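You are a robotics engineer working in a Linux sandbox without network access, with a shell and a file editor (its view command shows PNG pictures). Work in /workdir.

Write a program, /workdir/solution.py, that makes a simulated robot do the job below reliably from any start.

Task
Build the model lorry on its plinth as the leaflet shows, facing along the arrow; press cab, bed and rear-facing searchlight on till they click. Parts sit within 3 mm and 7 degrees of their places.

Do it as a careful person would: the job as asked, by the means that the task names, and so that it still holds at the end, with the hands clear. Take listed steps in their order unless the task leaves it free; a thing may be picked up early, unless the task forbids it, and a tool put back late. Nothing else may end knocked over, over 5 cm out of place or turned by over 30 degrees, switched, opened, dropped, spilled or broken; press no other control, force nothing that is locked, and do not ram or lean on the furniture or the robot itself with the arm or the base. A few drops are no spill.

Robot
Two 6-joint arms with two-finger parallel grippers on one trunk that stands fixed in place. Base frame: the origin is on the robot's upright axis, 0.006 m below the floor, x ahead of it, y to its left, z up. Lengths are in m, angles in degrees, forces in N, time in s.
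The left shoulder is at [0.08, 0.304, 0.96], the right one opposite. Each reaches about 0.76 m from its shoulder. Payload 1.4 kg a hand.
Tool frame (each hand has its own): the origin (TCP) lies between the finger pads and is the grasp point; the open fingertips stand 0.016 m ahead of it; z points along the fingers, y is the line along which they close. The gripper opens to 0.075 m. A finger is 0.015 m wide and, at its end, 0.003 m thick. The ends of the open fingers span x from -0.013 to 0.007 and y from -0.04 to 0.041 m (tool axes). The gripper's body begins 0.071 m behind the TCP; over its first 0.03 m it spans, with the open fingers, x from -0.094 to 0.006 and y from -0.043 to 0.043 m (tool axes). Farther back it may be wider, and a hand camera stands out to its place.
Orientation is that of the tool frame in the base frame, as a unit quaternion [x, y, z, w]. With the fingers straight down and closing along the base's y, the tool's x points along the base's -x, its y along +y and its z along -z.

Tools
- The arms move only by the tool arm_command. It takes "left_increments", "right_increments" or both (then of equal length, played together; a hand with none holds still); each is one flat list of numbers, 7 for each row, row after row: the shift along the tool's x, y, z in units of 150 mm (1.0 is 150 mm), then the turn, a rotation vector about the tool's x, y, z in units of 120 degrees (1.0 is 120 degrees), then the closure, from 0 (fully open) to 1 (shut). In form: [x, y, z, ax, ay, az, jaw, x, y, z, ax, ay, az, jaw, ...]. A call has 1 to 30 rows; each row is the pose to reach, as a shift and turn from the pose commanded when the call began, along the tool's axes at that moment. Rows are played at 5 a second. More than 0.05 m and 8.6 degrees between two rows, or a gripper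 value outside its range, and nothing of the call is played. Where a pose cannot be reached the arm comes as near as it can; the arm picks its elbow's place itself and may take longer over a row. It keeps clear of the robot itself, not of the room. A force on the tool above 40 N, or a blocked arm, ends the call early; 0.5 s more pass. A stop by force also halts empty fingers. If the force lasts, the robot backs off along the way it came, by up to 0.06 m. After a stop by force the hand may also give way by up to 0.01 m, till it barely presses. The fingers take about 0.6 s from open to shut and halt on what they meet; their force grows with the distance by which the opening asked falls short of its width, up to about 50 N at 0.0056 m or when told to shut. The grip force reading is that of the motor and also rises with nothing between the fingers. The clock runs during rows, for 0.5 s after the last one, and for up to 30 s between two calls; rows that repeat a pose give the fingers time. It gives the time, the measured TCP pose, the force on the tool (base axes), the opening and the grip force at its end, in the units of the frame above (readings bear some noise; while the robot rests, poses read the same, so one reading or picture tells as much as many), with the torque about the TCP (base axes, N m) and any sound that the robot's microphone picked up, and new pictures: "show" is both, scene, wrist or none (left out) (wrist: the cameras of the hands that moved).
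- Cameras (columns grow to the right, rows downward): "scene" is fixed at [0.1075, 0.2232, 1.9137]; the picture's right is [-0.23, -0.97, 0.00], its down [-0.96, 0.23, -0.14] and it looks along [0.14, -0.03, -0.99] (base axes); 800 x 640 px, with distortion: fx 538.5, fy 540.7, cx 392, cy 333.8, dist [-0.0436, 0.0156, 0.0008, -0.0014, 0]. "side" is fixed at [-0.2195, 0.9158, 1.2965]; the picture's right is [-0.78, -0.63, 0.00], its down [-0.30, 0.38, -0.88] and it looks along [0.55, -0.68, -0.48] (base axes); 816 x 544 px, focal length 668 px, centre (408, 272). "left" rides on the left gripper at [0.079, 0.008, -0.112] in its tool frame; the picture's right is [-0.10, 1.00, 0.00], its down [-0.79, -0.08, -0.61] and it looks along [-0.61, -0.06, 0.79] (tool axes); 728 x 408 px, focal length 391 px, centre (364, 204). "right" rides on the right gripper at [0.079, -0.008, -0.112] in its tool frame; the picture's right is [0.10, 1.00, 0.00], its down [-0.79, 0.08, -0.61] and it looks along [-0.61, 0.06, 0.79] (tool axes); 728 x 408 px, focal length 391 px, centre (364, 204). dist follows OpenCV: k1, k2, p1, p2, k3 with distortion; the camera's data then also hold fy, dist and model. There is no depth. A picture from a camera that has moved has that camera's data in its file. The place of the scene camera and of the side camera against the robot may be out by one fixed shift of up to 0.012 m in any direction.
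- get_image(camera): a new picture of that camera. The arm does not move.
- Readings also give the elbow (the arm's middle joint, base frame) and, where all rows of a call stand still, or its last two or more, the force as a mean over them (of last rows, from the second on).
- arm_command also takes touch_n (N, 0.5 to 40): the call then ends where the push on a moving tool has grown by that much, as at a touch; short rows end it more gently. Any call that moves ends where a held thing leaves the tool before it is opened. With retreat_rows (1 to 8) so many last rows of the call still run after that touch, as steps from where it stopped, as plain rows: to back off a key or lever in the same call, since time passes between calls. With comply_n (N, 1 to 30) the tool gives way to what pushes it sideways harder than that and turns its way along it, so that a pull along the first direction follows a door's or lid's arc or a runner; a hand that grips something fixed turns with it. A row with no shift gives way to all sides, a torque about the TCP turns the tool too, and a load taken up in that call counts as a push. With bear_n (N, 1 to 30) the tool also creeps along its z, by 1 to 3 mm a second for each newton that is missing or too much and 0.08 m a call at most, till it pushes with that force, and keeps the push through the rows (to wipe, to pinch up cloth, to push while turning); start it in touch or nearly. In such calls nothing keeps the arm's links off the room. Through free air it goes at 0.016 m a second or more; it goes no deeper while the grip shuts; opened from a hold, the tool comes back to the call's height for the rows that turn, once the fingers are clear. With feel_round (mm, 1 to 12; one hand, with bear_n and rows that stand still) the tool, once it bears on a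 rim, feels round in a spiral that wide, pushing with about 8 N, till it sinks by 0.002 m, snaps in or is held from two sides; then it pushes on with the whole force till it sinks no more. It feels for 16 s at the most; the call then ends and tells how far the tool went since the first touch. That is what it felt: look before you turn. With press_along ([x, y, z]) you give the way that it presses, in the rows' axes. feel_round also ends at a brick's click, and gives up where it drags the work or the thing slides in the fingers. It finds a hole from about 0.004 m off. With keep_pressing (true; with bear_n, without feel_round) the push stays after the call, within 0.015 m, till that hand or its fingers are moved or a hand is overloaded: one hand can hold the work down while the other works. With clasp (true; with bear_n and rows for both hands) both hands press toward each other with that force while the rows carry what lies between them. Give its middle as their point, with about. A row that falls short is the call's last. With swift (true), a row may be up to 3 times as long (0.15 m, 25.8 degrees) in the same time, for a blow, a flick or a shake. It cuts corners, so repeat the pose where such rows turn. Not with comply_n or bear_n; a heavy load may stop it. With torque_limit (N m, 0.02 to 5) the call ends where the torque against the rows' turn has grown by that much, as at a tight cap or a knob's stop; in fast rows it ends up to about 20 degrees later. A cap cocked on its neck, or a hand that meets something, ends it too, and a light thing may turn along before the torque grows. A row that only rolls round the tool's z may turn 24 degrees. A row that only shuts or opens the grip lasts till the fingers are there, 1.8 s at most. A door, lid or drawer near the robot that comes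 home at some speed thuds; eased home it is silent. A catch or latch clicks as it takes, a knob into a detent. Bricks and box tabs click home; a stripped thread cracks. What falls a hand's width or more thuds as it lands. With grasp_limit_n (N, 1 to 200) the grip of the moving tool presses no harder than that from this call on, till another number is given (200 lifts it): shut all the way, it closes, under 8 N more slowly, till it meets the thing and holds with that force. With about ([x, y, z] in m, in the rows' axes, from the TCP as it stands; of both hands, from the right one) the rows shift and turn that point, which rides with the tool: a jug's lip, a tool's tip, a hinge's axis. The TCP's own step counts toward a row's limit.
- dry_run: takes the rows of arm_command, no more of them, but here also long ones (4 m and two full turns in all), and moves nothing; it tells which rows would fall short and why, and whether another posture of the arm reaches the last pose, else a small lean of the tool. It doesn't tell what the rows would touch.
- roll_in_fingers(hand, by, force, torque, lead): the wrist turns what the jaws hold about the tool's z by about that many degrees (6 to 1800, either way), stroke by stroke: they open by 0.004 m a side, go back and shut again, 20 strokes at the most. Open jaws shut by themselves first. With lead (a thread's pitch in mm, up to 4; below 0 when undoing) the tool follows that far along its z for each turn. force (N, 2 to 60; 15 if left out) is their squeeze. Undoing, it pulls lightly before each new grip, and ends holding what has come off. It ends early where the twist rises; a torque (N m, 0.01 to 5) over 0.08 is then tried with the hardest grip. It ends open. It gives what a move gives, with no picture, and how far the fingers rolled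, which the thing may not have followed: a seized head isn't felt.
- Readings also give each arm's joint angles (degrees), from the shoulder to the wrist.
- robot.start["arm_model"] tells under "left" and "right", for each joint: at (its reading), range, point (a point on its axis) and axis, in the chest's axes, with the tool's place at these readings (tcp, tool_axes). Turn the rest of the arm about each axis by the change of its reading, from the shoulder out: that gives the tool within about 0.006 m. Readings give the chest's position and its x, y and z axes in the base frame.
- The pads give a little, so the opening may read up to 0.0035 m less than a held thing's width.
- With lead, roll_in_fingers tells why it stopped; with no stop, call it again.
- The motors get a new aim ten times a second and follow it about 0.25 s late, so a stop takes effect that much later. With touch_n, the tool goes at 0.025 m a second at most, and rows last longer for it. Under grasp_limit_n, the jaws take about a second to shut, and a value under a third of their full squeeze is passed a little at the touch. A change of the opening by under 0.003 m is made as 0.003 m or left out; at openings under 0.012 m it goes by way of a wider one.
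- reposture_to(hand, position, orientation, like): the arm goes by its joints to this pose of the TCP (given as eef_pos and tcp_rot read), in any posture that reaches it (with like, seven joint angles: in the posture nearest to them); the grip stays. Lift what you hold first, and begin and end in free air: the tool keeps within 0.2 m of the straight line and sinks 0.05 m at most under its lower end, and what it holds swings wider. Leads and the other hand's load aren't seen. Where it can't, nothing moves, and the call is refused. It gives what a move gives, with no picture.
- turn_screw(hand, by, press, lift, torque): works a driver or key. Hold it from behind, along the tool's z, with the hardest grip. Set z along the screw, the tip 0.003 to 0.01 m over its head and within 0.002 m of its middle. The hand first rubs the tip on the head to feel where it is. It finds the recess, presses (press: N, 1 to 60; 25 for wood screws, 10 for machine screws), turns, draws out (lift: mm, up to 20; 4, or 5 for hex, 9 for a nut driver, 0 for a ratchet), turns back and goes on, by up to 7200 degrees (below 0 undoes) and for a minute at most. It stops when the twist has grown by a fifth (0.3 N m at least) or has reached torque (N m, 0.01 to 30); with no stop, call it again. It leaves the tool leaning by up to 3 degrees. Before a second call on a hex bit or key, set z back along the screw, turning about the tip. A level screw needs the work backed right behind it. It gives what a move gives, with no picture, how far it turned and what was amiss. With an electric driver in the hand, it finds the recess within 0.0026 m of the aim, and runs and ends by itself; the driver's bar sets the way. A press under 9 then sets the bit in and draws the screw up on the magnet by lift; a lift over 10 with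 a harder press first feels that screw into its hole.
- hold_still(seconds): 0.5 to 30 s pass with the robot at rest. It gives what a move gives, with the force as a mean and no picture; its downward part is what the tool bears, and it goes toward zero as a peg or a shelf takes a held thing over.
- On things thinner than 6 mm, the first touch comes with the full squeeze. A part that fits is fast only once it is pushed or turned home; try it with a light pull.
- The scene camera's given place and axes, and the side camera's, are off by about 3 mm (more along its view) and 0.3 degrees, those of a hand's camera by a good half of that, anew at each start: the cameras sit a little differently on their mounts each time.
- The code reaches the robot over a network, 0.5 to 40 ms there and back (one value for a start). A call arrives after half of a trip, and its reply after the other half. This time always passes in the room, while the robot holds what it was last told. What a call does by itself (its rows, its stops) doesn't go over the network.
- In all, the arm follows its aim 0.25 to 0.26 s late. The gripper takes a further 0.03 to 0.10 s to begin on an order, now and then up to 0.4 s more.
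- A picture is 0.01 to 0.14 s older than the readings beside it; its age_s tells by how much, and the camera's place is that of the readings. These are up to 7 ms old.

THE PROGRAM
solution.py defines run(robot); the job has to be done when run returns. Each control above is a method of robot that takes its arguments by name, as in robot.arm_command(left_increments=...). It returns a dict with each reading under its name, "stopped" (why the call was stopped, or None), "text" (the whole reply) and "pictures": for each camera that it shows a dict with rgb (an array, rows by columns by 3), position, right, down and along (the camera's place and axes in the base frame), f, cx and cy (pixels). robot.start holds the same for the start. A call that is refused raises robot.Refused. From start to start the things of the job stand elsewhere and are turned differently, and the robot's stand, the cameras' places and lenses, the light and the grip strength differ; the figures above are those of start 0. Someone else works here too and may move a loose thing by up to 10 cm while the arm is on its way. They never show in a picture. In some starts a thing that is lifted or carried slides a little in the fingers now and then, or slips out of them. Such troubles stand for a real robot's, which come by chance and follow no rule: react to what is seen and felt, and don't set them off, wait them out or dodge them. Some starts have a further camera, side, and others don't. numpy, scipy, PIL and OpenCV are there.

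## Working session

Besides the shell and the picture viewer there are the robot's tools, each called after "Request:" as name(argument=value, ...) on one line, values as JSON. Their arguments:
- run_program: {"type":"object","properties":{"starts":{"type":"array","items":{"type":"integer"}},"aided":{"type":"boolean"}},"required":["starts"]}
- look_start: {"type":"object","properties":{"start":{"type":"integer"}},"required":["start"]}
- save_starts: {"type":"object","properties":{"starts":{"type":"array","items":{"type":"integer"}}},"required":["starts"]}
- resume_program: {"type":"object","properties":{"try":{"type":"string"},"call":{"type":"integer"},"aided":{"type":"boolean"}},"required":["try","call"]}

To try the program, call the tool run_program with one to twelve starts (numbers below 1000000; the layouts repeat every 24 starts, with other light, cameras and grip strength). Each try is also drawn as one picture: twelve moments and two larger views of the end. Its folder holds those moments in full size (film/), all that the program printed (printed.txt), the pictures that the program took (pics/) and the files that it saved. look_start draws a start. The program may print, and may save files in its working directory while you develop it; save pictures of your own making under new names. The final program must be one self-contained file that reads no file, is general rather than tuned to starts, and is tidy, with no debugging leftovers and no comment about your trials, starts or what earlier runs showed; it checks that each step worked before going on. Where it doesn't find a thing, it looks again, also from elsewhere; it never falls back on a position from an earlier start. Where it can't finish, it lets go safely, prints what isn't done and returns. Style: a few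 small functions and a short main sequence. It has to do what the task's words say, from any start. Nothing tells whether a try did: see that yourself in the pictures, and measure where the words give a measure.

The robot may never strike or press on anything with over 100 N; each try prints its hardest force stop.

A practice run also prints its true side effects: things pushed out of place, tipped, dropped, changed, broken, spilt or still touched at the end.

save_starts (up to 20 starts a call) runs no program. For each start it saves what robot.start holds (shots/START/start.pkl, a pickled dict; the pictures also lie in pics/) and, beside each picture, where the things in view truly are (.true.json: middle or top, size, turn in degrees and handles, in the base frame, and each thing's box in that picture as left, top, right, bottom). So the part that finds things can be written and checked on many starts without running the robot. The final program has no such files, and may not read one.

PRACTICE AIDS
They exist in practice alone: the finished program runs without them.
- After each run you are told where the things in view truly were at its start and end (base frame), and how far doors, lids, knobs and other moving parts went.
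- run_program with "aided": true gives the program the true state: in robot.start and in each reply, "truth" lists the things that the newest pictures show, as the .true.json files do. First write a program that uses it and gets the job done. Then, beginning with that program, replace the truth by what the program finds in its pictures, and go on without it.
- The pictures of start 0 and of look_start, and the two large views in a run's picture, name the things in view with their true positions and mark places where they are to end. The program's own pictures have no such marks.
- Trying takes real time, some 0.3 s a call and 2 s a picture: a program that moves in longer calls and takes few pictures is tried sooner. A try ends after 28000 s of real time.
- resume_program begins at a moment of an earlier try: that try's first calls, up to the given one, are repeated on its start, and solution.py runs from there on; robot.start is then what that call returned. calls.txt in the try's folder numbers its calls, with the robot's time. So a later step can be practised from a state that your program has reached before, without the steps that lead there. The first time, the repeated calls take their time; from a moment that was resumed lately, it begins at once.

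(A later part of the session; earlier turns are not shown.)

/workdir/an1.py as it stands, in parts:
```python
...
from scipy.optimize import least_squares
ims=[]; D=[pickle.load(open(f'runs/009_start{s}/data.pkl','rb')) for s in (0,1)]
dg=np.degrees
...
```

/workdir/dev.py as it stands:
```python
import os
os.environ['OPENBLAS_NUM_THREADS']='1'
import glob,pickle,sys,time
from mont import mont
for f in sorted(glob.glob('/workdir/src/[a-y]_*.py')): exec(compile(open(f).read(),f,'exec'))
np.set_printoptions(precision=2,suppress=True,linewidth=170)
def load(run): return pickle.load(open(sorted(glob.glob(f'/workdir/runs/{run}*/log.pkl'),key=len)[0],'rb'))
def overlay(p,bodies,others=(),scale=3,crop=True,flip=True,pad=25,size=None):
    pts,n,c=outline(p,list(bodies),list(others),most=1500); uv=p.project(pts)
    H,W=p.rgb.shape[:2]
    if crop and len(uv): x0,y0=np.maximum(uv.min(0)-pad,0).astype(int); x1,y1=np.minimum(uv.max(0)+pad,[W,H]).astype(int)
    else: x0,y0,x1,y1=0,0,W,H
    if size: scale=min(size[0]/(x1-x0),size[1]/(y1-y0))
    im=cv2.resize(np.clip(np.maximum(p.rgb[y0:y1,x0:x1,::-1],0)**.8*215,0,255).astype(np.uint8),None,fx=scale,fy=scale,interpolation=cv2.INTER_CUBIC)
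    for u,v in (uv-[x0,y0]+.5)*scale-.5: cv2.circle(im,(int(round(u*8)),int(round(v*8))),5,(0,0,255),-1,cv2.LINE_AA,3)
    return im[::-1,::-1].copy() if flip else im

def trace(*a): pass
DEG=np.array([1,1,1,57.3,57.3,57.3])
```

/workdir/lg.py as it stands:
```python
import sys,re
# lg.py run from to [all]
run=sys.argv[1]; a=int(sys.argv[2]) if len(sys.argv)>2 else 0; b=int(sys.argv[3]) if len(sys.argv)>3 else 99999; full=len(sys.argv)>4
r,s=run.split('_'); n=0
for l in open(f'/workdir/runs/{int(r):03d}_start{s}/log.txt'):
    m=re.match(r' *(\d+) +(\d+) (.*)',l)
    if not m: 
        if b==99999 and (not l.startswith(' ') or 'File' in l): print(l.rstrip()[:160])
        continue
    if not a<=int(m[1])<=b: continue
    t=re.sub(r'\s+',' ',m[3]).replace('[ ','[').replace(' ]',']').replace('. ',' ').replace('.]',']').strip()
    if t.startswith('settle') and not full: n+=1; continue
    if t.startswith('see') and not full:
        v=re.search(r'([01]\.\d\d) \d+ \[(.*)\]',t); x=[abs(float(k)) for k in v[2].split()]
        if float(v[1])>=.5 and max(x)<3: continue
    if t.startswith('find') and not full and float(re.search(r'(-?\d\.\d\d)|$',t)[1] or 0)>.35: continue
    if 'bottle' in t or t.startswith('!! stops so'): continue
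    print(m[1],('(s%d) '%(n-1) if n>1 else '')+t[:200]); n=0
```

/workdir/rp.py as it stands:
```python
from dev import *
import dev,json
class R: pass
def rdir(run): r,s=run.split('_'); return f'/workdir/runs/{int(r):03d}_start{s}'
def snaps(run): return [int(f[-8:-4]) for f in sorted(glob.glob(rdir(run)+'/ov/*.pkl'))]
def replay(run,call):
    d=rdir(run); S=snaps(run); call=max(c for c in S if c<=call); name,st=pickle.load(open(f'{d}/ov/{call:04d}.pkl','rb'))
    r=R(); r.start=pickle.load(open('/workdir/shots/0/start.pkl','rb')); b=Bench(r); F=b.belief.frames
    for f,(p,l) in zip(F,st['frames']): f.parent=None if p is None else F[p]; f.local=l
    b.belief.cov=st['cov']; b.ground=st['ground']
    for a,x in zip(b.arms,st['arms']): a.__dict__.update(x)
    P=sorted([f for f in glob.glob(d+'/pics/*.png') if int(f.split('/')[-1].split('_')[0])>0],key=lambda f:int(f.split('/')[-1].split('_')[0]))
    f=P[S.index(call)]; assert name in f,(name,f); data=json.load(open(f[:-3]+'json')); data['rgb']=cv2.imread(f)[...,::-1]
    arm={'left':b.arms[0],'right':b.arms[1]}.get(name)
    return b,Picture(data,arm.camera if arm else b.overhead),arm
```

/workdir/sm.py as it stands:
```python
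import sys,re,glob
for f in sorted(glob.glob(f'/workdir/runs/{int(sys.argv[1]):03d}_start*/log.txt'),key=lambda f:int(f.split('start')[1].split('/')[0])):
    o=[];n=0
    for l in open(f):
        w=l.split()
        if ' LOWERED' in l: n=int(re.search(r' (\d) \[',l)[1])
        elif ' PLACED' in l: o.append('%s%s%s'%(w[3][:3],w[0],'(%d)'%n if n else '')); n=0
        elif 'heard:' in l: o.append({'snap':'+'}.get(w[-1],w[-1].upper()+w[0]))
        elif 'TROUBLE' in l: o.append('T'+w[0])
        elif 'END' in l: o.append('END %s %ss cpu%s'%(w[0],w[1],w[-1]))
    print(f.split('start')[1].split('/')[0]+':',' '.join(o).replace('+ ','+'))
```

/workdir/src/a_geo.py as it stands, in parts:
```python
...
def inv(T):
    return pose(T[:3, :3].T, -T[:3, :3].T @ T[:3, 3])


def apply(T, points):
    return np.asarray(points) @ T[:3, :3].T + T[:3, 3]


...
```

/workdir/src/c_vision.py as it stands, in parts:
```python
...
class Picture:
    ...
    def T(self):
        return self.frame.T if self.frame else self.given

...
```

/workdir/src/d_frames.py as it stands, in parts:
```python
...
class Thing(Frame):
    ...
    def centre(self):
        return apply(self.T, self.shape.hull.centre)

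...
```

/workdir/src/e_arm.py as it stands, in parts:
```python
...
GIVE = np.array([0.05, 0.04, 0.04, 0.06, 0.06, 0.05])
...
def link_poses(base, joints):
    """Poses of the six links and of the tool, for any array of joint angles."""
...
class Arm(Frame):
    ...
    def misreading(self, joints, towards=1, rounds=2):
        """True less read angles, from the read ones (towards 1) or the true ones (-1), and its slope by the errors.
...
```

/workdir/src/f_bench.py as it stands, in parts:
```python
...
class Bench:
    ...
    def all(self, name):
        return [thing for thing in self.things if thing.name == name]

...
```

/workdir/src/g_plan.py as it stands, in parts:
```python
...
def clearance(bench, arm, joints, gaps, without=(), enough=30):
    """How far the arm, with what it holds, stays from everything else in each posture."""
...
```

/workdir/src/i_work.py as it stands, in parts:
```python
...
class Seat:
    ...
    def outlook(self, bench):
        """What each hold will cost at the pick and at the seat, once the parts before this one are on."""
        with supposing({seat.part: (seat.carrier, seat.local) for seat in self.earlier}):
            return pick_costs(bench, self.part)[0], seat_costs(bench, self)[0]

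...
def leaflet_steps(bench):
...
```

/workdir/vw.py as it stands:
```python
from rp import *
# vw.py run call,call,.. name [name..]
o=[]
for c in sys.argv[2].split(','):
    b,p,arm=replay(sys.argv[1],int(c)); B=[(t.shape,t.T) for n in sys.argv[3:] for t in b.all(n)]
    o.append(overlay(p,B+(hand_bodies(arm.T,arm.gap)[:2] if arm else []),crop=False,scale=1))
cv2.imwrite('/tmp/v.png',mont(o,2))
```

Request:
run_program(starts=[5034,5035,5036,5037,5038,5039,5040,5041,5042,5043,5044,5045])

```text
start 5034: the program ran to its end; ended at 1563 s after 1475 calls; force stops 0; side effects: none; picture: runs/066_start5034/film.png
truly, at the start (base frame, m): wheel axle middle [0.631, 0.179, 0.755], turned 67.0 degrees; wheel axle middle [0.561, 0.279, 0.755], turned 86.0 degrees; wheel axle middle [0.595, 0.424, 0.755], turned 112.0 degrees; lorry chassis middle [0.422, 0.114, 0.752], turned 75.0 degrees; model radiator middle [0.564, -0.175, 0.754], turned -52.0 degrees; lorry bonnet middle [0.297, 0.017, 0.752], turned -81.0 degrees; spare wheel middle [0.631, 0.026, 0.741], turned -151.0 degrees; side board middle [0.518, -0.3, 0.756], turned -104.0 degrees; side board middle [0.553, -0.308, 0.756], turned -104.0 degrees; tail board middle [0.588, -0.317, 0.756], turned -104.0 degrees; lorry cab middle [0.34, -0.345, 0.758], turned 52.0 degrees; lorry bed middle [0.309, -0.2, 0.759], turned 148.0 degrees; searchlight middle [0.296, -0.053, 0.752], turned 91.0 degrees; slotted block middle [0.553, -0.308, 0.743], turned -104.0 degrees
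truly, at the end (base frame, m): wheel axle middle [0.519, 0.047, 0.769], turned 77.0 degrees; wheel axle middle [0.483, -0.113, 0.769], turned 77.0 degrees; wheel axle middle [0.493, -0.066, 0.769], turned 77.0 degrees; lorry chassis middle [0.503, -0.023, 0.781], turned -103.0 degrees; model radiator middle [0.526, 0.077, 0.809], turned -103.0 degrees; lorry bonnet middle [0.519, 0.045, 0.807], turned 77.0 degrees; spare wheel middle [0.484, -0.105, 0.812], turned 36.0 degrees; side board middle [0.528, -0.094, 0.819], turned -103.0 degrees; side board middle [0.45, -0.075, 0.819], turned 77.0 degrees; tail board middle [0.476, -0.139, 0.819], turned -13.0 degrees; lorry cab middle [0.508, 0.0, 0.822], turned -103.0 degrees; lorry bed middle [0.489, -0.087, 0.814], turned -103.0 degrees; searchlight middle [0.494, -0.066, 0.851], turned -103.0 degrees
The lorry is built.

start 5035: the program ran to its end; ended at 1483 s after 1371 calls; force stops 0; side effects: none; picture: runs/066_start5035/film.png
truly, at the start (base frame, m): wheel axle middle [0.639, -0.016, 0.759], turned -96.0 degrees; wheel axle middle [0.458, 0.056, 0.759], turned -95.0 degrees; wheel axle middle [0.623, 0.158, 0.759], turned -26.0 degrees; lorry chassis middle [0.462, 0.261, 0.755], turned -119.0 degrees; model radiator middle [0.566, -0.327, 0.758], turned -94.0 degrees; lorry bonnet middle [0.277, -0.555, 0.756], turned -22.0 degrees; spare wheel middle [0.367, -0.075, 0.745], turned 84.0 degrees; side board middle [0.489, -0.412, 0.76], turned -125.0 degrees; side board middle [0.518, -0.432, 0.76], turned -125.0 degrees; tail board middle [0.548, -0.453, 0.76], turned -125.0 degrees; lorry cab middle [0.47, -0.572, 0.762], turned -120.0 degrees; lorry bed middle [0.364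, -0.413, 0.763], turned 32.0 degrees; searchlight middle [0.374, -0.241, 0.756], turned -5.0 degrees; slotted block middle [0.518, -0.432, 0.746], turned -125.0 degrees
truly, at the end (base frame, m): wheel axle middle [0.536, -0.087, 0.773], turned -102.0 degrees; wheel axle middle [0.5, -0.247, 0.773], turned -102.0 degrees; wheel axle middle [0.511, -0.2, 0.773], turned -102.0 degrees; lorry chassis middle [0.52, -0.158, 0.784], turned -102.0 degrees; model radiator middle [0.541, -0.058, 0.813], turned -102.0 degrees; lorry bonnet middle [0.534, -0.089, 0.811], turned 78.0 degrees; spare wheel middle [0.501, -0.239, 0.816], turned -86.0 degrees; side board middle [0.545, -0.228, 0.823], turned 78.0 degrees; side board middle [0.467, -0.21, 0.823], turned -102.0 degrees; tail board middle [0.494, -0.274, 0.823], turned -12.0 degrees; lorry cab middle [0.525, -0.135, 0.826], turned -102.0 degrees; lorry bed middle [0.506, -0.222, 0.818], turned -102.0 degrees; searchlight middle [0.51, -0.201, 0.855], turned -103.0 degrees
The lorry is built.

start 5036: the program ran to its end; ended at 841 s after 588 calls; force stops 0; side effects: none; picture: runs/066_start5036/film.png
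truly, at the start (base frame, m): wheel axle middle [0.739, 0.125, 0.768], turned -6.0 degrees; wheel axle middle [0.576, 0.077, 0.768], turned -27.0 degrees; wheel axle middle [0.813, 0.223, 0.768], turned 149.0 degrees; lorry chassis middle [0.669, 0.368, 0.765], turned -94.0 degrees; model radiator middle [0.283, -0.428, 0.767], turned 57.0 degrees; lorry bonnet middle [0.22, -0.298, 0.765], turned 119.0 degrees; spare wheel middle [0.43, -0.186, 0.754], turned -48.0 degrees; side board middle [0.448, -0.302, 0.769], turned -151.0 degrees; side board middle [0.465, -0.333, 0.769], turned -151.0 degrees; tail board middle [0.483, -0.365, 0.769], turned -151.0 degrees; lorry cab middle [0.456, -0.063, 0.771], turned -24.0 degrees; lorry bed middle [0.347, -0.252, 0.772], turned -36.0 degrees; searchlight middle [0.526, -0.236, 0.765], turned -128.0 degrees; slotted block middle [0.465, -0.333, 0.756], turned -151.0 degrees
truly, at the end (base frame, m): wheel axle middle [0.553, -0.133, 0.782], turned -122.0 degrees; wheel axle middle [0.641, 0.004, 0.784], turned 59.0 degrees; wheel axle middle [0.836, 0.21, 0.769], turned 149.0 degrees; lorry chassis middle [0.669, 0.368, 0.765], turned -94.0 degrees; model radiator middle [0.283, -0.428, 0.767], turned 57.0 degrees; lorry bonnet middle [0.22, -0.298, 0.765], turned 119.0 degrees; spare wheel middle [0.43, -0.186, 0.754], turned -48.0 degrees; side board middle [0.448, -0.302, 0.769], turned -151.0 degrees; side board middle [0.465, -0.333, 0.769], turned -151.0 degrees; tail board middle [0.483, -0.365, 0.769], turned -151.0 degrees; lorry cab middle [0.456, -0.063, 0.771], turned -24.0 degrees; lorry bed middle [0.347, -0.252, 0.772], turned -36.0 degrees; searchlight middle [0.526, -0.236, 0.765], turned -128.0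 degrees
Setback: no way to bring the axle to its place
Setback: the axle is not where it was
Setback: no way to bring the axle to its place
Setback: no way to bring the axle to its place
Setback: no way to bring the axle to its place
Setback: no way to bring the axle to its place
Setback: no way to bring the axle to its place
Setback: no way to bring the axle to its place
Setback: no way to bring the axle to its place
Setback: no way to bring the axle to its place
Not done: axle, chassis, bonnet, radiator, cab, bed, spare wheel, side board, side board, tail board, searchlight

start 5037: the program ran to its end; ended at 1524 s after 1377 calls; force stops 0; side effects: none; picture: runs/066_start5037/film.png
truly, at the start (base frame, m): wheel axle middle [0.62, 0.295, 0.764], turned -81.0 degrees; wheel axle middle [0.483, 0.161, 0.764], turned 114.0 degrees; wheel axle middle [0.59, 0.445, 0.764], turned 157.0 degrees; lorry chassis middle [0.421, 0.416, 0.76], turned 67.0 degrees; model radiator middle [0.357, -0.002, 0.763], turned 62.0 degrees; lorry bonnet middle [0.346, 0.121, 0.761], turned 58.0 degrees; spare wheel middle [0.413, 0.066, 0.75], turned -93.0 degrees; side board middle [0.558, -0.203, 0.765], turned -98.0 degrees; side board middle [0.594, -0.208, 0.765], turned -98.0 degrees; tail board middle [0.63, -0.213, 0.765], turned -98.0 degrees; lorry cab middle [0.542, -0.424, 0.766], turned -29.0 degrees; lorry bed middle [0.404, -0.233, 0.768], turned 121.0 degrees; searchlight middle [0.313, -0.375, 0.76], turned 118.0 degrees
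truly, at the end (base frame, m): wheel axle middle [0.524, -0.069, 0.778], turned -95.0 degrees; wheel axle middle [0.538, 0.094, 0.778], turned 85.0 degrees; wheel axle middle [0.529, -0.021, 0.778], turned 85.0 degrees; lorry chassis middle [0.532, 0.023, 0.789], turned -95.0 degrees; model radiator middle [0.54, 0.125, 0.818], turned -95.0 degrees; lorry bonnet middle [0.537, 0.093, 0.816], turned 85.0 degrees; spare wheel middle [0.524, -0.061, 0.821], turned 32.0 degrees; side board middle [0.566, -0.042, 0.828], turned -95.0 degrees; side board middle [0.486, -0.036, 0.828], turned -95.0 degrees; tail board middle [0.521, -0.096, 0.828], turned 175.0 degrees; lorry cab middle [0.534, 0.047, 0.831], turned -95.0 degrees; lorry bed middle [0.526, -0.042, 0.823], turned -95.0 degrees; searchlight middle [0.528, -0.021, 0.86], turned -94.0 degrees
The lorry is built.

start 5038: the program ran to its end; ended at 1592 s after 1457 calls; force stops 0; side effects: none; picture: runs/066_start5038/film.png
truly, at the start (base frame, m): wheel axle middle [0.643, 0.182, 0.767], turned -55.0 degrees; wheel axle middle [0.697, 0.278, 0.767], turned 89.0 degrees; wheel axle middle [0.674, 0.436, 0.767], turned -126.0 degrees; lorry chassis middle [0.439, 0.246, 0.763], turned -113.0 degrees; model radiator middle [0.448, -0.264, 0.766], turned -56.0 degrees; lorry bonnet middle [0.28, -0.233, 0.764], turned 159.0 degrees; spare wheel middle [0.427, 0.0, 0.753], turned -159.0 degrees; side board middle [0.54, -0.228, 0.768], turned -136.0 degrees; side board middle [0.565, -0.254, 0.768], turned -136.0 degrees; tail board middle [0.59, -0.28, 0.768], turned -136.0 degrees; lorry cab middle [0.369, -0.461, 0.769], turned 136.0 degrees; lorry bed middle [0.356, -0.129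, 0.771], turned -98.0 degrees; searchlight middle [0.267, -0.456, 0.763], turned 6.0 degrees; slotted block middle [0.565, -0.254, 0.754], turned -136.0 degrees
truly, at the end (base frame, m): wheel axle middle [0.574, 0.039, 0.781], turned -105.0 degrees; wheel axle middle [0.532, -0.119, 0.781], turned 75.0 degrees; wheel axle middle [0.544, -0.073, 0.781], turned -105.0 degrees; lorry chassis middle [0.555, -0.03, 0.792], turned -105.0 degrees; model radiator middle [0.581, 0.069, 0.821], turned -105.0 degrees; lorry bonnet middle [0.573, 0.037, 0.819], turned -105.0 degrees; spare wheel middle [0.534, -0.111, 0.824], turned -12.0 degrees; side board middle [0.578, -0.102, 0.831], turned -105.0 degrees; side board middle [0.5, -0.08, 0.831], turned -105.0 degrees; tail board middle [0.524, -0.146, 0.831], turned 165.0 degrees; lorry cab middle [0.561, -0.008, 0.834], turned -105.0 degrees; lorry bed middle [0.538, -0.094, 0.826], turned -105.0 degrees; searchlight middle [0.544, -0.073, 0.863], turned -105.0 degrees
Setback: the right arm was stopped: stopped in row 8 (right hand): the held thing left the tool; the commanded pose is now the measured one
The lorry is built.

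start 5039: the program ran to its end; ended at 1458 s after 1383 calls; force stops 0; side effects: none; picture: runs/066_start5039/film.png
truly, at the start (base frame, m): wheel axle middle [0.456, 0.503, 0.756], turned 164.0 degrees; wheel axle middle [0.479, 0.232, 0.756], turned 86.0 degrees; wheel axle middle [0.358, 0.042, 0.756], turned -9.0 degrees; lorry chassis middle [0.289, 0.318, 0.752], turned -98.0 degrees; model radiator middle [0.577, -0.551, 0.755], turned 106.0 degrees; lorry bonnet middle [0.483, -0.255, 0.753], turned -64.0 degrees; spare wheel middle [0.274, -0.064, 0.742], turned -125.0 degrees; side board middle [0.554, -0.301, 0.757], turned -79.0 degrees; side board middle [0.59, -0.294, 0.757], turned -79.0 degrees; tail board middle [0.625, -0.288, 0.757], turned -79.0 degrees; lorry cab middle [0.355, -0.363, 0.758], turned 101.0 degrees; lorry bed middle [0.352, -0.189, 0.76], turned -79.0 degrees; searchlight middle [0.479, -0.361, 0.752], turned -25.0 degrees; slotted block middle [0.59, -0.294, 0.743], turned -79.0 degrees; leaflet middle [0.691, 0.091, 0.867], turned -76.0 degrees
truly, at the end (base frame, m): wheel axle middle [0.474, -0.066, 0.77], turned 94.0 degrees; wheel axle middle [0.477, -0.114, 0.77], turned 93.0 degrees; wheel axle middle [0.467, 0.049, 0.77], turned 94.0 degrees; lorry chassis middle [0.471, -0.022, 0.781], turned -86.0 degrees; model radiator middle [0.465, 0.08, 0.81], turned -87.0 degrees; lorry bonnet middle [0.467, 0.047, 0.808], turned -87.0 degrees; spare wheel middle [0.476, -0.106, 0.813], turned -85.0 degrees; side board middle [0.515, -0.083, 0.82], turned 93.0 degrees; side board middle [0.435, -0.087, 0.82], turned 93.0 degrees; tail board middle [0.479, -0.142, 0.82], turned -177.0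 degrees; lorry cab middle [0.47, 0.001, 0.823], turned -86.0 degrees; lorry bed middle [0.475, -0.088, 0.815], turned -87.0 degrees; searchlight middle [0.474, -0.066, 0.852], turned -87.0 degrees
The lorry is built.

start 5040: the program ran to its end; ended at 1492 s after 1279 calls; force stops 0; side effects: none; picture: runs/066_start5040/film.png
truly, at the start (base frame, m): wheel axle middle [0.264, 0.182, 0.763], turned 6.0 degrees; wheel axle middle [0.452, 0.456, 0.763], turned 127.0 degrees; wheel axle middle [0.452, 0.626, 0.763], turned 0.0 degrees; lorry chassis middle [0.252, 0.461, 0.76], turned -75.0 degrees; model radiator middle [0.577, 0.029, 0.762], turned 88.0 degrees; lorry bonnet middle [0.455, -0.31, 0.76], turned 100.0 degrees; spare wheel middle [0.113, 0.498, 0.749], turned -135.0 degrees; side board middle [0.532, -0.09, 0.764], turned -100.0 degrees; side board middle [0.568, -0.097, 0.764], turned -100.0 degrees; tail board middle [0.603, -0.103, 0.764], turned -100.0 degrees; lorry cab middle [0.363, -0.183, 0.766], turned 162.0 degrees; lorry bed middle [0.358, 0.019, 0.768], turned 142.0 degrees; searchlight middle [0.545, -0.25, 0.76], turned -56.0 degrees; leaflet middle [0.689, 0.324, 0.875], turned -75.0 degrees; slotted block middle [0.568, -0.097, 0.751], turned -100.0 degrees
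truly, at the end (base frame, m): wheel axle middle [0.396, 0.278, 0.777], turned 104.0 degrees; wheel axle middle [0.436, 0.119, 0.777], turned 104.0 degrees; wheel axle middle [0.424, 0.166, 0.777], turned -76.0 degrees; lorry chassis middle [0.413, 0.208, 0.789], turned -76.0 degrees; model radiator middle [0.387, 0.307, 0.817], turned -76.0 degrees; lorry bonnet middle [0.396, 0.275, 0.815], turned 104.0 degrees; spare wheel middle [0.433, 0.127, 0.821], turned 48.0 degrees; side board middle [0.467, 0.158, 0.828], turned -75.0 degrees; side board middle [0.39, 0.137, 0.828], turned -75.0 degrees; tail board middle [0.443, 0.093, 0.828], turned 15.0 degrees; lorry cab middle [0.407, 0.231, 0.83], turned -75.0 degrees; lorry bed middle [0.429, 0.145, 0.823], turned -75.0 degrees; searchlight middle [0.424, 0.166, 0.859], turned -75.0 degrees
The lorry is built.

start 5041: the program ran to its end; ended at 1644 s after 1466 calls; force stops 0; side effects: none; picture: runs/066_start5041/film.png
truly, at the start (base frame, m): wheel axle middle [0.405, 0.188, 0.754], turned -84.0 degrees; wheel axle middle [0.484, 0.314, 0.754], turned 82.0 degrees; wheel axle middle [0.494, 0.439, 0.754], turned -153.0 degrees; lorry chassis middle [0.24, 0.326, 0.751], turned -75.0 degrees; model radiator middle [0.216, -0.036, 0.753], turned 108.0 degrees; lorry bonnet middle [0.32, -0.06, 0.751], turned -103.0 degrees; spare wheel middle [0.512, 0.053, 0.74], turned 174.0 degrees; side board middle [0.517, -0.289, 0.755], turned -89.0 degrees; side board middle [0.553, -0.289, 0.755], turned -89.0 degrees; tail board middle [0.589, -0.288, 0.755], turned -89.0 degrees; lorry cab middle [0.39, -0.296, 0.757], turned -6.0 degrees; lorry bed middle [0.258, -0.234, 0.758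], turned 69.0 degrees; searchlight middle [0.417, -0.396, 0.751], turned -76.0 degrees; slotted block middle [0.553, -0.289, 0.742], turned -89.0 degrees; leaflet middle [0.705, -0.041, 0.866], turned -84.0 degrees; coloured pencil middle [0.718, 0.45, 0.737], turned 14.0 degrees
truly, at the end (base frame, m): wheel axle middle [0.405, 0.065, 0.769], turned -86.0 degrees; wheel axle middle [0.417, -0.099, 0.769], turned 94.0 degrees; wheel axle middle [0.414, -0.05, 0.769], turned -86.0 degrees; lorry chassis middle [0.41, -0.006, 0.78], turned -86.0 degrees; model radiator middle [0.402, 0.096, 0.808], turned -87.0 degrees; lorry bonnet middle [0.405, 0.063, 0.807], turned -86.0 degrees; spare wheel middle [0.416, -0.09, 0.812], turned 173.0 degrees; side board middle [0.454, -0.066, 0.819], turned -86.0 degrees; side board middle [0.375, -0.073, 0.819], turned 94.0 degrees; tail board middle [0.419, -0.126, 0.819], turned 4.0 degrees; lorry cab middle [0.408, 0.017, 0.822], turned -85.0 degrees; lorry bed middle [0.415, -0.072, 0.814], turned -86.0 degrees; searchlight middle [0.413, -0.051, 0.851], turned -86.0 degrees
Setback: the left arm was stopped: stopped in row 10 (left hand): the held thing left the tool; the commanded pose is now the measured one
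The lorry is built.

start 5042: the program ran to its end; ended at 1530 s after 1400 calls; force stops 0; side effects: none; picture: runs/066_start5042/film.png
truly, at the start (base frame, m): wheel axle middle [0.561, 0.188, 0.754], turned 67.0 degrees; wheel axle middle [0.48, 0.278, 0.754], turned -98.0 degrees; wheel axle middle [0.475, 0.385, 0.754], turned -166.0 degrees; lorry chassis middle [0.329, 0.327, 0.75], turned -84.0 degrees; model radiator middle [0.454, -0.306, 0.753], turned 28.0 degrees; lorry bonnet middle [0.37, -0.345, 0.751], turned -14.0 degrees; spare wheel middle [0.585, 0.279, 0.74], turned 75.0 degrees; side board middle [0.528, -0.266, 0.755], turned -75.0 degrees; side board middle [0.563, -0.256, 0.755], turned -75.0 degrees; tail board middle [0.597, -0.247, 0.755], turned -75.0 degrees; lorry cab middle [0.586, -0.449, 0.756], turned 123.0 degrees; lorry bed middle [0.359, -0.064, 0.758], turned 74.0 degrees; searchlight middle [0.341, -0.244, 0.75], turned 135.0 degrees; slotted block middle [0.563, -0.256, 0.741], turned -75.0 degrees
truly, at the end (base frame, m): wheel axle middle [0.51, 0.111, 0.768], turned 94.0 degrees; wheel axle middle [0.52, -0.053, 0.768], turned -86.0 degrees; wheel axle middle [0.517, -0.005, 0.768], turned -86.0 degrees; lorry chassis middle [0.514, 0.039, 0.779], turned -86.0 degrees; model radiator middle [0.507, 0.141, 0.808], turned -86.0 degrees; lorry bonnet middle [0.509, 0.108, 0.806], turned -86.0 degrees; spare wheel middle [0.519, -0.044, 0.811], turned 24.0 degrees; side board middle [0.478, -0.026, 0.818], turned 93.0 degrees; side board middle [0.558, -0.022, 0.818], turned 93.0 degrees; tail board middle [0.522, -0.08, 0.818], turned 3.0 degrees; lorry cab middle [0.512, 0.062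, 0.821], turned -86.0 degrees; lorry bed middle [0.518, -0.026, 0.813], turned -87.0 degrees; searchlight middle [0.517, -0.005, 0.85], turned -86.0 degrees
The lorry is built.

start 5043: the program ran to its end; ended at 1659 s after 1542 calls; force stops 0; side effects: none; picture: runs/066_start5043/film.png
truly, at the start (base frame, m): wheel axle middle [0.319, 0.488, 0.76], turned 99.0 degrees; wheel axle middle [0.605, 0.239, 0.76], turned -158.0 degrees; wheel axle middle [0.508, 0.607, 0.76], turned -90.0 degrees; lorry chassis middle [0.322, 0.323, 0.757], turned 86.0 degrees; model radiator middle [0.466, -0.178, 0.759], turned -79.0 degrees; lorry bonnet middle [0.364, 0.138, 0.757], turned -122.0 degrees; spare wheel middle [0.499, 0.489, 0.746], turned 117.0 degrees; side board middle [0.63, -0.062, 0.761], turned -66.0 degrees; side board middle [0.663, -0.048, 0.761], turned -66.0 degrees; tail board middle [0.696, -0.033, 0.761], turned -66.0 degrees; lorry cab middle [0.391, -0.299, 0.763], turned -85.0 degrees; lorry bed middle [0.322, -0.126, 0.764], turned 92.0 degrees; searchlight middle [0.656, -0.225, 0.757], turned -21.0 degrees
truly, at the end (base frame, m): wheel axle middle [0.495, 0.069, 0.774], turned 95.0 degrees; wheel axle middle [0.481, 0.231, 0.775], turned -85.0 degrees; wheel axle middle [0.491, 0.117, 0.774], turned -85.0 degrees; lorry chassis middle [0.487, 0.16, 0.786], turned -85.0 degrees; model radiator middle [0.478, 0.262, 0.815], turned -86.0 degrees; lorry bonnet middle [0.48, 0.229, 0.813], turned -85.0 degrees; spare wheel middle [0.494, 0.076, 0.817], turned 73.0 degrees; side board middle [0.532, 0.101, 0.824], turned -86.0 degrees; side board middle [0.453, 0.095, 0.824], turned -85.0 degrees; tail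 board middle [0.497, 0.041, 0.824], turned 5.0 degrees; lorry cab middle [0.485, 0.183, 0.828], turned -86.0 degrees; lorry bed middle [0.492, 0.095, 0.819], turned -85.0 degrees; searchlight middle [0.491, 0.116, 0.856], turned -85.0 degrees
The lorry is built.

start 5044: the program ran to its end; ended at 1536 s after 1410 calls; force stops 0; side effects: none; picture: runs/066_start5044/film.png
truly, at the start (base frame, m): wheel axle middle [0.392, -0.114, 0.767], turned -122.0 degrees; wheel axle middle [0.751, 0.241, 0.767], turned 173.0 degrees; wheel axle middle [0.618, 0.121, 0.767], turned 24.0 degrees; lorry chassis middle [0.536, 0.345, 0.763], turned -84.0 degrees; model radiator middle [0.416, -0.482, 0.766], turned 94.0 degrees; lorry bonnet middle [0.637, -0.17, 0.764], turned -136.0 degrees; spare wheel middle [0.485, 0.128, 0.753], turned -151.0 degrees; side board middle [0.505, -0.342, 0.768], turned -90.0 degrees; side board middle [0.541, -0.342, 0.768], turned -90.0 degrees; tail board middle [0.577, -0.343, 0.768], turned -90.0 degrees; lorry cab middle [0.52, -0.471, 0.769], turned 157.0 degrees; lorry bed middle [0.399, -0.261, 0.771], turned -65.0 degrees; searchlight middle [0.295, -0.419, 0.763], turned -113.0 degrees; slotted block middle [0.541, -0.342, 0.754], turned -90.0 degrees
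truly, at the end (base frame, m): wheel axle middle [0.532, -0.166, 0.781], turned -101.0 degrees; wheel axle middle [0.542, -0.118, 0.781], turned 79.0 degrees; wheel axle middle [0.564, -0.004, 0.781], turned 79.0 degrees; lorry chassis middle [0.55, -0.075, 0.792], turned -101.0 degrees; model radiator middle [0.57, 0.026, 0.821], turned -101.0 degrees; lorry bonnet middle [0.563, -0.007, 0.819], turned -101.0 degrees; spare wheel middle [0.533, -0.157, 0.824], turned -161.0 degrees; side board middle [0.498, -0.129, 0.831], turned 79.0 degrees; side board middle [0.576, -0.145, 0.831], turned 79.0 degrees; tail board middle [0.526, -0.192, 0.831], turned -11.0 degrees; lorry cab middle [0.554, -0.052, 0.834], turned -101.0 degrees; lorry bed middle [0.537, -0.139, 0.826], turned -101.0 degrees; searchlight middle [0.541, -0.118, 0.863], turned -101.0 degrees
The lorry is built.

start 5045: the program ran to its end; ended at 1437 s after 1313 calls; force stops 0; side effects: none; picture: runs/066_start5045/film.png
truly, at the start (base frame, m): wheel axle middle [0.72, 0.293, 0.754], turned 92.0 degrees; wheel axle middle [0.504, 0.047, 0.754], turned -106.0 degrees; wheel axle middle [0.618, 0.209, 0.754], turned -118.0 degrees; lorry chassis middle [0.36, 0.235, 0.751], turned -94.0 degrees; model radiator middle [0.358, -0.504, 0.753], turned -179.0 degrees; lorry bonnet middle [0.246, -0.486, 0.751], turned -147.0 degrees; spare wheel middle [0.374, -0.008, 0.74], turned -132.0 degrees; side board middle [0.441, -0.426, 0.755], turned -77.0 degrees; side board middle [0.476, -0.418, 0.755], turned -77.0 degrees; tail board middle [0.512, -0.409, 0.755], turned -77.0 degrees; lorry cab middle [0.36, -0.335, 0.757], turned 134.0 degrees; lorry bed middle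 [0.318, -0.197, 0.758], turned -99.0 degrees; searchlight middle [0.558, -0.266, 0.751], turned 66.0 degrees; slotted block middle [0.476, -0.418, 0.742], turned -77.0 degrees; leaflet middle [0.74, -0.233, 0.866], turned -110.0 degrees
truly, at the end (base frame, m): wheel axle middle [0.46, -0.161, 0.768], turned 79.0 degrees; wheel axle middle [0.481, -0.047, 0.768], turned -101.0 degrees; wheel axle middle [0.451, -0.208, 0.769], turned -101.0 degrees; lorry chassis middle [0.467, -0.118, 0.78], turned -101.0 degrees; model radiator middle [0.486, -0.017, 0.808], turned -101.0 degrees; lorry bonnet middle [0.48, -0.049, 0.806], turned -100.0 degrees; spare wheel middle [0.451, -0.2, 0.812], turned 51.0 degrees; side board middle [0.416, -0.172, 0.819], turned 79.0 degrees; side board middle [0.495, -0.187, 0.819], turned 79.0 degrees; tail board middle [0.445, -0.234, 0.819], turned -11.0 degrees; lorry cab middle [0.472, -0.094, 0.822], turned -101.0 degrees; lorry bed middle [0.455, -0.182, 0.814], turned -101.0 degrees; searchlight middle [0.459, -0.161, 0.851], turned -101.0 degrees
The lorry is built.
```

```bash
cd /workdir; python3 sm.py 66; python3 lg.py 66_5036 36 262 | cut -c1-170 | grep -v "hover\|sunk\|shaken" | head -70
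```

```text
5034: axl129 axl176 axl224 cha288 bon343 rad439 +cab500 +bed569 spa611 sid672 sid730 tai780 +sea867 END 878 1452s cpu105
5035: axl90 axl146 axl193 cha248 bon303 rad374 +cab444 +bed511 spa561 sid626 sid678 tai731 +sea793 END 816 1320s cpu95
5036: axl114 axl202 T215 T242 T257 T268 T279 T290 T301 T312 T323 T334 END 342 642s cpu59
5037: axl98 axl145 axl193 cha261 bon311 rad368 +cab465 +bed526 spa591 sid641 sid700 tai749 +sea803 END 825 1368s cpu95
5038: axl85 axl146 axl199 cha245 bon294 rad376 +cab433 T456 +bed530 spa580 sid643 sid709 tai759 +sea845 END 865 1386s cpu104
5039: axl88 axl143 axl193 cha275 bon329 rad390 +cab446 +bed505 spa555 sid618 sid675 tai729 +sea795 END 818 1324s cpu94
5040: axl79 axl124 axl168 cha218 bon295 rad346 +cab403 +bed457 spa500 sid596 sid643 tai688 +sea735 END 775 1435s cpu160
5041: axl101 axl153 axl196 T220 cha286 bon333 rad433 +cab519 +bed575 spa625 sid685 sid741 tai792 +sea847 END 872 1428s cpu116
5042: axl88 axl130 axl183 cha235 bon292 rad378 +cab463 +bed531 spa574 sid667 sid723 tai768 +sea819 END 834 1420s cpu97
5043: axl90 axl138 axl183 cha231 bon278 rad332 +cab383 +bed484 spa536 sid647 sid705 tai757 +sea850 END 912 1615s cpu205
5044: axl99 axl149 axl197 cha293 bon353 rad411 +cab498 +bed557 spa617 sid678 sid727 tai782 +sea834 END 845 1444s cpu100
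5045: axl98 axl156 axl204 cha259 bon316 rad386 +cab444 +bed501 spa551 sid612 sid664 tai714 +sea769 END 782 1324s cpu102
57 find r searchlight 0.33 0.17 0.12 [506.1 -262.6 759.5] [-1 -0 0.1]
64 PLAN axle 12.5 [('l', 12, 40)]
80 (s9) gripped 11.2 12 [0.9 -0.3 0.8 -0.6 -0.2 0.1]
91 doubted
108 LOWERED axle 0 [0.5 -1.3 -0 -0.4 0.4 -0.1]
113 see l axle 0.93 294 [-0.4 0.6 -3.7 -1 -1.2 1.3]
114 PLACED axle [[True, True], [True, True]] lorry False [0.8 -2.2 1.8 -2.2 0.9 1.1]
123 PLAN axle 24.6 [('l', 13.8, 0), ('r', 12, 10)]
126 see l axle 0.87 425 [-1 -3.4 -0.7 0.2 0.1 -0.2]
128 (s1) doubted
132 (s2) doubted
132 see l axle 0.85 459 [0.8 -3.8 0.1 -0.1 0 -1.3]
135 (s1) gripped 12.8 13.8 [1.2 0.1 -0 -0.2 0.7 0.2]
146 LOWERED axle 0 [-1.2 1.4 -1.3 0.3 0.3 0.3]
156 PLAN axle 4.8 [('r', 12, 14)]
167 (s5) gripped 11.2 12 [-0.1 0.8 0.5 0.7 -0 -0]
196 LOWERED axle 0 [-0.5 0.4 0.2 0.1 0.8 -0.3]
202 PLACED axle [[True, True], [True, True]] lorry False [1.1 0.4 0.2 0 0.4 -0.3]
215 TROUBLE no way to bring the axle to its place
225 PLAN axle 33.8 [('l', 12, 41)]
230 doubted
230 see l axle 0.88 277 [0.4 -3.8 -0 0.1 0.2 -0.2]
242 (s9) see l axle 0.02 332 [0 -0.2 1.4 -0.1 0 -0]
242 TROUBLE the axle is not where it was
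257 TROUBLE no way to bring the axle to its place
```

```bash
cd /workdir && cat > feas.py <<'E'
from rp import *
b,p,arm=replay(sys.argv[1],int(sys.argv[2]))
seats=leaflet_steps(b)
for s in seats:
    o=[]
    for c in (1,.36,.13):
        for a in b.arms: a.caution=c; a.mishaps=[]
        f,l=s.outlook(b); o.append('%.0f/%.0f/%.0f'%(f.min(),l.min(),(f+l).min()))
    print(s.name,*o,flush=True)
E
timeout 570 python3 feas.py 66_5036 40
```

```text
axle 4/5/12 3/4/11 3/4/11
axle 8/3/26 8/3/23 7/2/23
axle inf/3/inf 27/3/35 25/3/33
chassis inf/4/inf 25/3/inf 24/3/inf
bonnet 3/5/inf 3/5/33 2/5/32
radiator 1/14/inf 1/10/inf 1/10/inf
cab 2/5/10 1/5/8 1/4/8
bed 2/4/11 1/4/9 1/4/9
spare wheel 3/5/9 3/5/8 3/5/8
side board 2/4/9 2/3/8 2/3/8
side board 3/3/6 2/2/6 2/2/6
tail board 3/4/7 3/4/7 3/4/7
searchlight 3/3/inf 3/3/inf 3/3/inf
```

```bash
cd /workdir && python3 lg.py 66_5036 224 243 all | cut -c1-150; python3 vw.py 66_5036 230,242 axle; cat > /tmp/x.py <<'E'
from rp import *
run='66_5036'
b,p,arm=replay(run,242); t=max(b.all('axle'),key=lambda t:t.centre[0]); M=[m for m in pickle.load(open(rdir(run)+'/data.pkl','rb')) if isinstance(m[0],int) and 228<m[0]<=242]
print(t.T[:3,3],t.T[:3,1])
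for m in M:
    j=m[2]+arm.misreading(m[2])[0]-GIVE*(m[3]-m[2]); T=link_poses(arm.base,j)[-1]
    print(m[0],apply(inv(t.T),T[:3,3]).round(),np.degrees(m[2]).round(1),np.degrees(j).round(1),m[4][:3],round(m[7]),clearance(b,arm,j[None],m[7]).round(1),clearance(b,arm,j[None],m[7],[t]).round(1))
E
python3 - < /tmp/x.py
```

```text
225 find l axle 0.69 0.69 0.03 [813.5 223.8 767.6] [-0 0 1]
225 see l axle 0.90 307 [-0.3 0.1 0.3 0.1 -0.1 0.1]
225 PLAN axle 33.8 [('l', 12, 41)]
228 see l axle 0.86 272 [0.4 1.2 -0.3 -0.1 0.1 -0.1]
229 settle [-0.5 0.3 0.1 -0 -0.1 -0.1]
230 doubted
230 see l axle 0.88 277 [0.4 -3.8 -0 0.1 0.2 -0.2]
231 settle [-0.9 4.6 0.5 -0.4 -0.1 0.1]
232 settle [1 4.4 0.6 0.2 0.3 -0.1]
233 settle [0.6 3.2 0.1 -0 0.4 0.2]
234 settle [1.9 8.8 0.9 -0 0.4 0.2]
235 settle [1.9 12.7 0.8 -0.7 0.3 0.3]
236 settle [1.5 10 0.7 -0.3 0.3 0.1]
237 settle [2.1 10.1 0.8 -0.2 0.4 0.3]
238 settle [-0.1 2.7 0.3 0.3 0.1 -0]
239 settle [1.7 9.8 1 -0 0.3 0.1]
240 settle [2 9.9 0.7 -0.2 0.4 0.1]
242 see l axle 0.02 332 [0 -0.2 1.4 -0.1 0 -0]
242 TROUBLE the axle is not where it was
[813.86 220.72 767.57] [0.52 0.85 0.01]
229 [-52. -47.  29.] [ -8.1  69.4  70.4 -26.6 -17.9 -80.5] [ -9.1  69.3  70.5 -25.9 -20.3 -77.9] [ 1.4 -0.8 -1.1] 25 [16.1] [19.2]
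231 [-4. -9. 10.] [ -6.4  94.7  21.7  -3.8 -16.1 -79.6] [ -7.4  94.4  22.3  -3.4 -18.4 -77. ] [-3.4  0.   0.1] 25 [0.3] [8.2]
232 [-6. -6. 11.] [ -6.4  94.8  20.4  -1.7 -17.4 -79.6] [ -7.4  94.4  21.2  -1.3 -19.7 -77. ] [-0.5  0.1  1. ] 25 [0.7] [10.1]
233 [-6. -7.  9.] [ -6.5  94.8  21.4  -3.3 -17.4 -80.1] [ -7.5  94.5  22.2  -3.  -19.7 -77.5] [-6.4 -0.2  1.6] 25 [2.1] [7.2]
234 [-4. -6. 17.] [ -6.5  95.2  18.6  -0.8 -17.4 -80.1] [ -7.5  94.7  19.5  -0.5 -19.7 -77.5] [-4.2  1.2  2.4] 25 [-4.3] [15.9]
235 [-1. -5. 23.] [ -6.4  95.6  17.9  -1.9 -16.9 -79.7] [ -7.4  95.1  18.9  -1.7 -19.2 -77.1] [-3.4 -0.3  1.5] 25 [-2.7] [19.4]
236 [-3. -5. 18.] [ -6.4  96.7  15.5   0.2 -17.1 -79.7] [ -7.4  96.   17.1   0.2 -19.4 -77.1] [-0.8  0.4  0.2] 25 [-4.4] [16.5]
237 [-3. -5. 20.] [ -6.5  95.7  17.4  -0.5 -17.4 -80.1] [ -7.5  95.1  18.7  -0.4 -19.7 -77.5] [-1.   0.6  1.3] 25 [-5.5] [17.7]
238 [-5. -9.  8.] [ -6.5  95.5  19.3  -1.3 -16.9 -79.8] [ -7.5  95.1  20.3  -1.  -19.2 -77.2] [-2.8  0.7  0.6] 25 [2.5] [7.7]
239 [-3. -6. 18.] [ -6.5  96.7  15.    1.3 -17.2 -79.8] [ -7.5  95.9  16.8   1.1 -19.5 -77.2] [ 0.5 -0.1  0.1] 25 [-4.4] [17.3]
240 [-3. -6. 19.] [ -6.5  96.2  16.4  -0.1 -17.4 -79.8] [ -7.5  95.5  17.9  -0.1 -19.7 -77.2] [-1.8 -0.2  1.8] 25 [-5.1] [17.3]
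241 [-3. -6. 19.] [ -6.4  96.3  16.4  -0.  -17.  -79.7] [ -7.4  95.6  17.8   0.  -19.3 -77.1] [-0.2  0.6  1.1] 25 [-4.6] [16.9]
```

View /tmp/v.png

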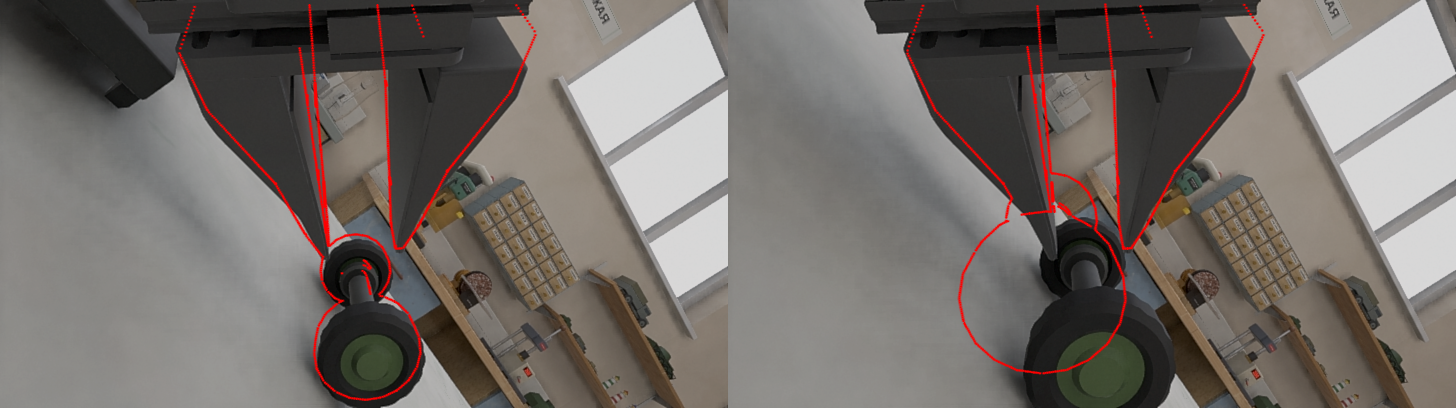

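```bash
cd /workdir && cat > /tmp/x.py <<'E'
from rp import *
run='66_5036'
M=pickle.load(open(rdir(run)+'/data.pkl','rb')); c=0
for m in M:
    if isinstance(m[0],int): c=m[0]
    elif 228<c<=242: print(c,np.degrees(m[1])[1:4].round(1),np.degrees(m[2])[1:4].round(1),np.degrees(m[3])[1:4].round(1),np.degrees(m[4])[1:4].round(1),np.degrees(m[5])[1:4].round(1))
E
python3 - < /tmp/x.py
```

```text
232 [0.  0.  1.5] [ 0.1 -1.3  2.1] [-0.4  0.1 -0.4] [2.  1.  1.1] [0. 0. 0.]
233 [ 0.   1.6 -1.6] [ 0.   1.  -1.6] [-0.4  0.1 -0.4] [2.  1.  1.1] [0. 0. 0.]
234 [0.  0.  1.2] [ 0.4 -2.8  2.5] [-0.4  0.2 -0.4] [2.  1.1 1.1] [0. 0. 0.]
235 [ 0.   2.4 -1.6] [ 0.4 -0.7 -1.1] [-0.4  0.2 -0.4] [2.1 1.1 1.1] [0. 0. 0.]
236 [0.  2.3 0. ] [ 1.2 -2.3  2.1] [-0.4  0.2 -0.4] [2.  1.1 1.1] [0. 0. 0.]
237 [0.  1.8 0. ] [-1.1  1.9 -0.7] [-0.4  0.2 -0.4] [2.  1.1 1.1] [0. 0. 0.]
238 [ 0.   2.3 -1. ] [-0.1  1.9 -0.8] [-0.4  0.2 -0.4] [2.  1.1 1.1] [0. 0. 0.]
239 [0. 0. 1.] [ 1.2 -4.3  2.6] [-0.4  0.2 -0.5] [2.  1.1 1.1] [0. 0. 0.]
240 [ 0.   2.4 -1.3] [-0.5  1.4 -1.4] [-0.4  0.2 -0.5] [2.  1.1 1.1] [0. 0. 0.]
241 [ 0.   2.1 -0.7] [ 0.  -0.1  0. ] [-0.4  0.3 -0.4] [2.  1.2 1.1] [0. 0. 0.]
```

```bash
cd /workdir && cat > /tmp/x.py <<'E'
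import glob,re,numpy as np
np.set_printoptions(precision=1,suppress=True,linewidth=200)
for n in ('axle','chassis'):
    R=[]
    for f in sorted(glob.glob('runs/0[56][568]_*/log.txt')):
        for l in open(f):
            if 'PLACED '+n in l: R.append((f[5:18],[float(x) for x in l[l.rindex('[')+1:l.rindex(']')].split()]))
    A=np.array([r[1] for r in R]); print(n,len(A),A.mean(0),A.std(0))
    for f,a in R:
        if a[2]>.9 or abs(a[3])>1.2 or np.hypot(*a[:2])>2.2: print('  ',f,a)
E
python3 - < /tmp/x.py
```

```text
axle 107 [-0.1  0.2  0.1  0.  -0.   0.1] [1.  0.4 0.3 0.2 0.4 0.3]
   058_start5029 [-1.5, 0.8, 1.7, 0.2, 0.5, -0.0]
   066_start5036 [0.8, -2.2, 1.8, -2.2, 0.9, 1.1]
   066_start5044 [-0.1, 0.9, 1.3, 0.2, 0.4, -0.5]
chassis 34 [-0.2  1.1  0.7 -0.1  0.1 -0. ] [0.7 0.5 0.2 0.1 0.1 0.2]
   058_start5012 [-0.4, 0.5, 1.0, -0.3, 0.2, -0.2]
```

```bash
cd /workdir && cat > /tmp/x.py <<'E'
import glob,pickle,numpy as np
np.set_printoptions(precision=2,suppress=True,linewidth=200)
R=[]
for f in glob.glob('runs/0[56][568]_*/data.pkl'):
    for m in pickle.load(open(f,'rb')):
        if isinstance(m[0],int): last=m
        else: R.append((np.degrees(last[2][2]-m[2][2]),*np.degrees(m[1]),*np.degrees(m[2])))
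R=np.array(R)
for lo,hi in zip((14,20,25,30,35,40,50,70),(20,25,30,35,40,50,70,180)):
    A=R[(R[:,0]>=lo)&(R[:,0]<hi)]
    if not len(A): continue
    W=A[(A[:,3]==0)&((A[:,4]!=0)|(A[:,5]!=0))]
    print(lo,len(A),np.sqrt(((A[:,7:]-A[:,1:7])**2).mean(0)),'idle elbow',len(W),W[:8,9])
E
python3 - < /tmp/x.py
```

```text
14 7 [0.05 0.79 2.82 1.1  0.2  0.08] idle elbow 1 [-4.31]
20 4 [0.03 0.25 1.57 0.71 0.04 0.15] idle elbow 2 [-1.27 -2.8 ]
25 49 [0.06 0.11 0.9  0.54 0.18 0.11] idle elbow 15 [ 0.33  0.37 -0.52 -0.39 -0.63  0.09  0.58 -0.75]
30 83 [0.05 0.13 0.81 0.48 0.11 0.08] idle elbow 21 [ 0.49  1.42 -0.52  1.31  0.12  0.71  1.12  0.59]
35 130 [0.05 0.14 0.54 0.4  0.1  0.09] idle elbow 59 [ 0.33 -0.2  -0.65 -0.03 -0.16 -0.22 -0.1   0.5 ]
40 592 [0.05 0.11 0.43 0.29 0.14 0.1 ] idle elbow 276 [ 0.06  1.12  0.47  0.09  0.43 -0.08  0.27  0.12]
50 1539 [0.06 0.18 0.3  0.25 0.14 0.1 ] idle elbow 960 [-0.01  0.01  0.    0.01 -0.02  0.01  0.01 -0.01]
70 1945 [0.09 0.39 0.22 0.5  0.17 0.12] idle elbow 1405 [-0.02 -0.04  0.   -0.01  0.04 -0.01 -0.02  0.01]
```

```bash
cd /workdir && cat >> /tmp/x.py <<'E'
A=R[(R[:,0]<42)&(R[:,3]==0)&(R[:,4]==0)]
for k in (1,2,5,6):
    W=A[(A[:,k]!=0)&((A[:,1:7]!=0).sum(1)==1)]; print(k,len(W),W[:12,0].round(),W[:12,9])
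E
python3 - < /tmp/x.py | tail -4
```

```text
1 0 [] []
2 2 [40. 38.] [0.42 0.58]
5 10 [31. 39. 38. 39. 39. 40. 38. 35. 35. 40.] [ 0.49 -0.16 -0.2  -0.13  0.02 -0.02 -0.04  0.01  0.36  0.01]
6 3 [36. 42. 38.] [-0.51  0.07  0.24]
```

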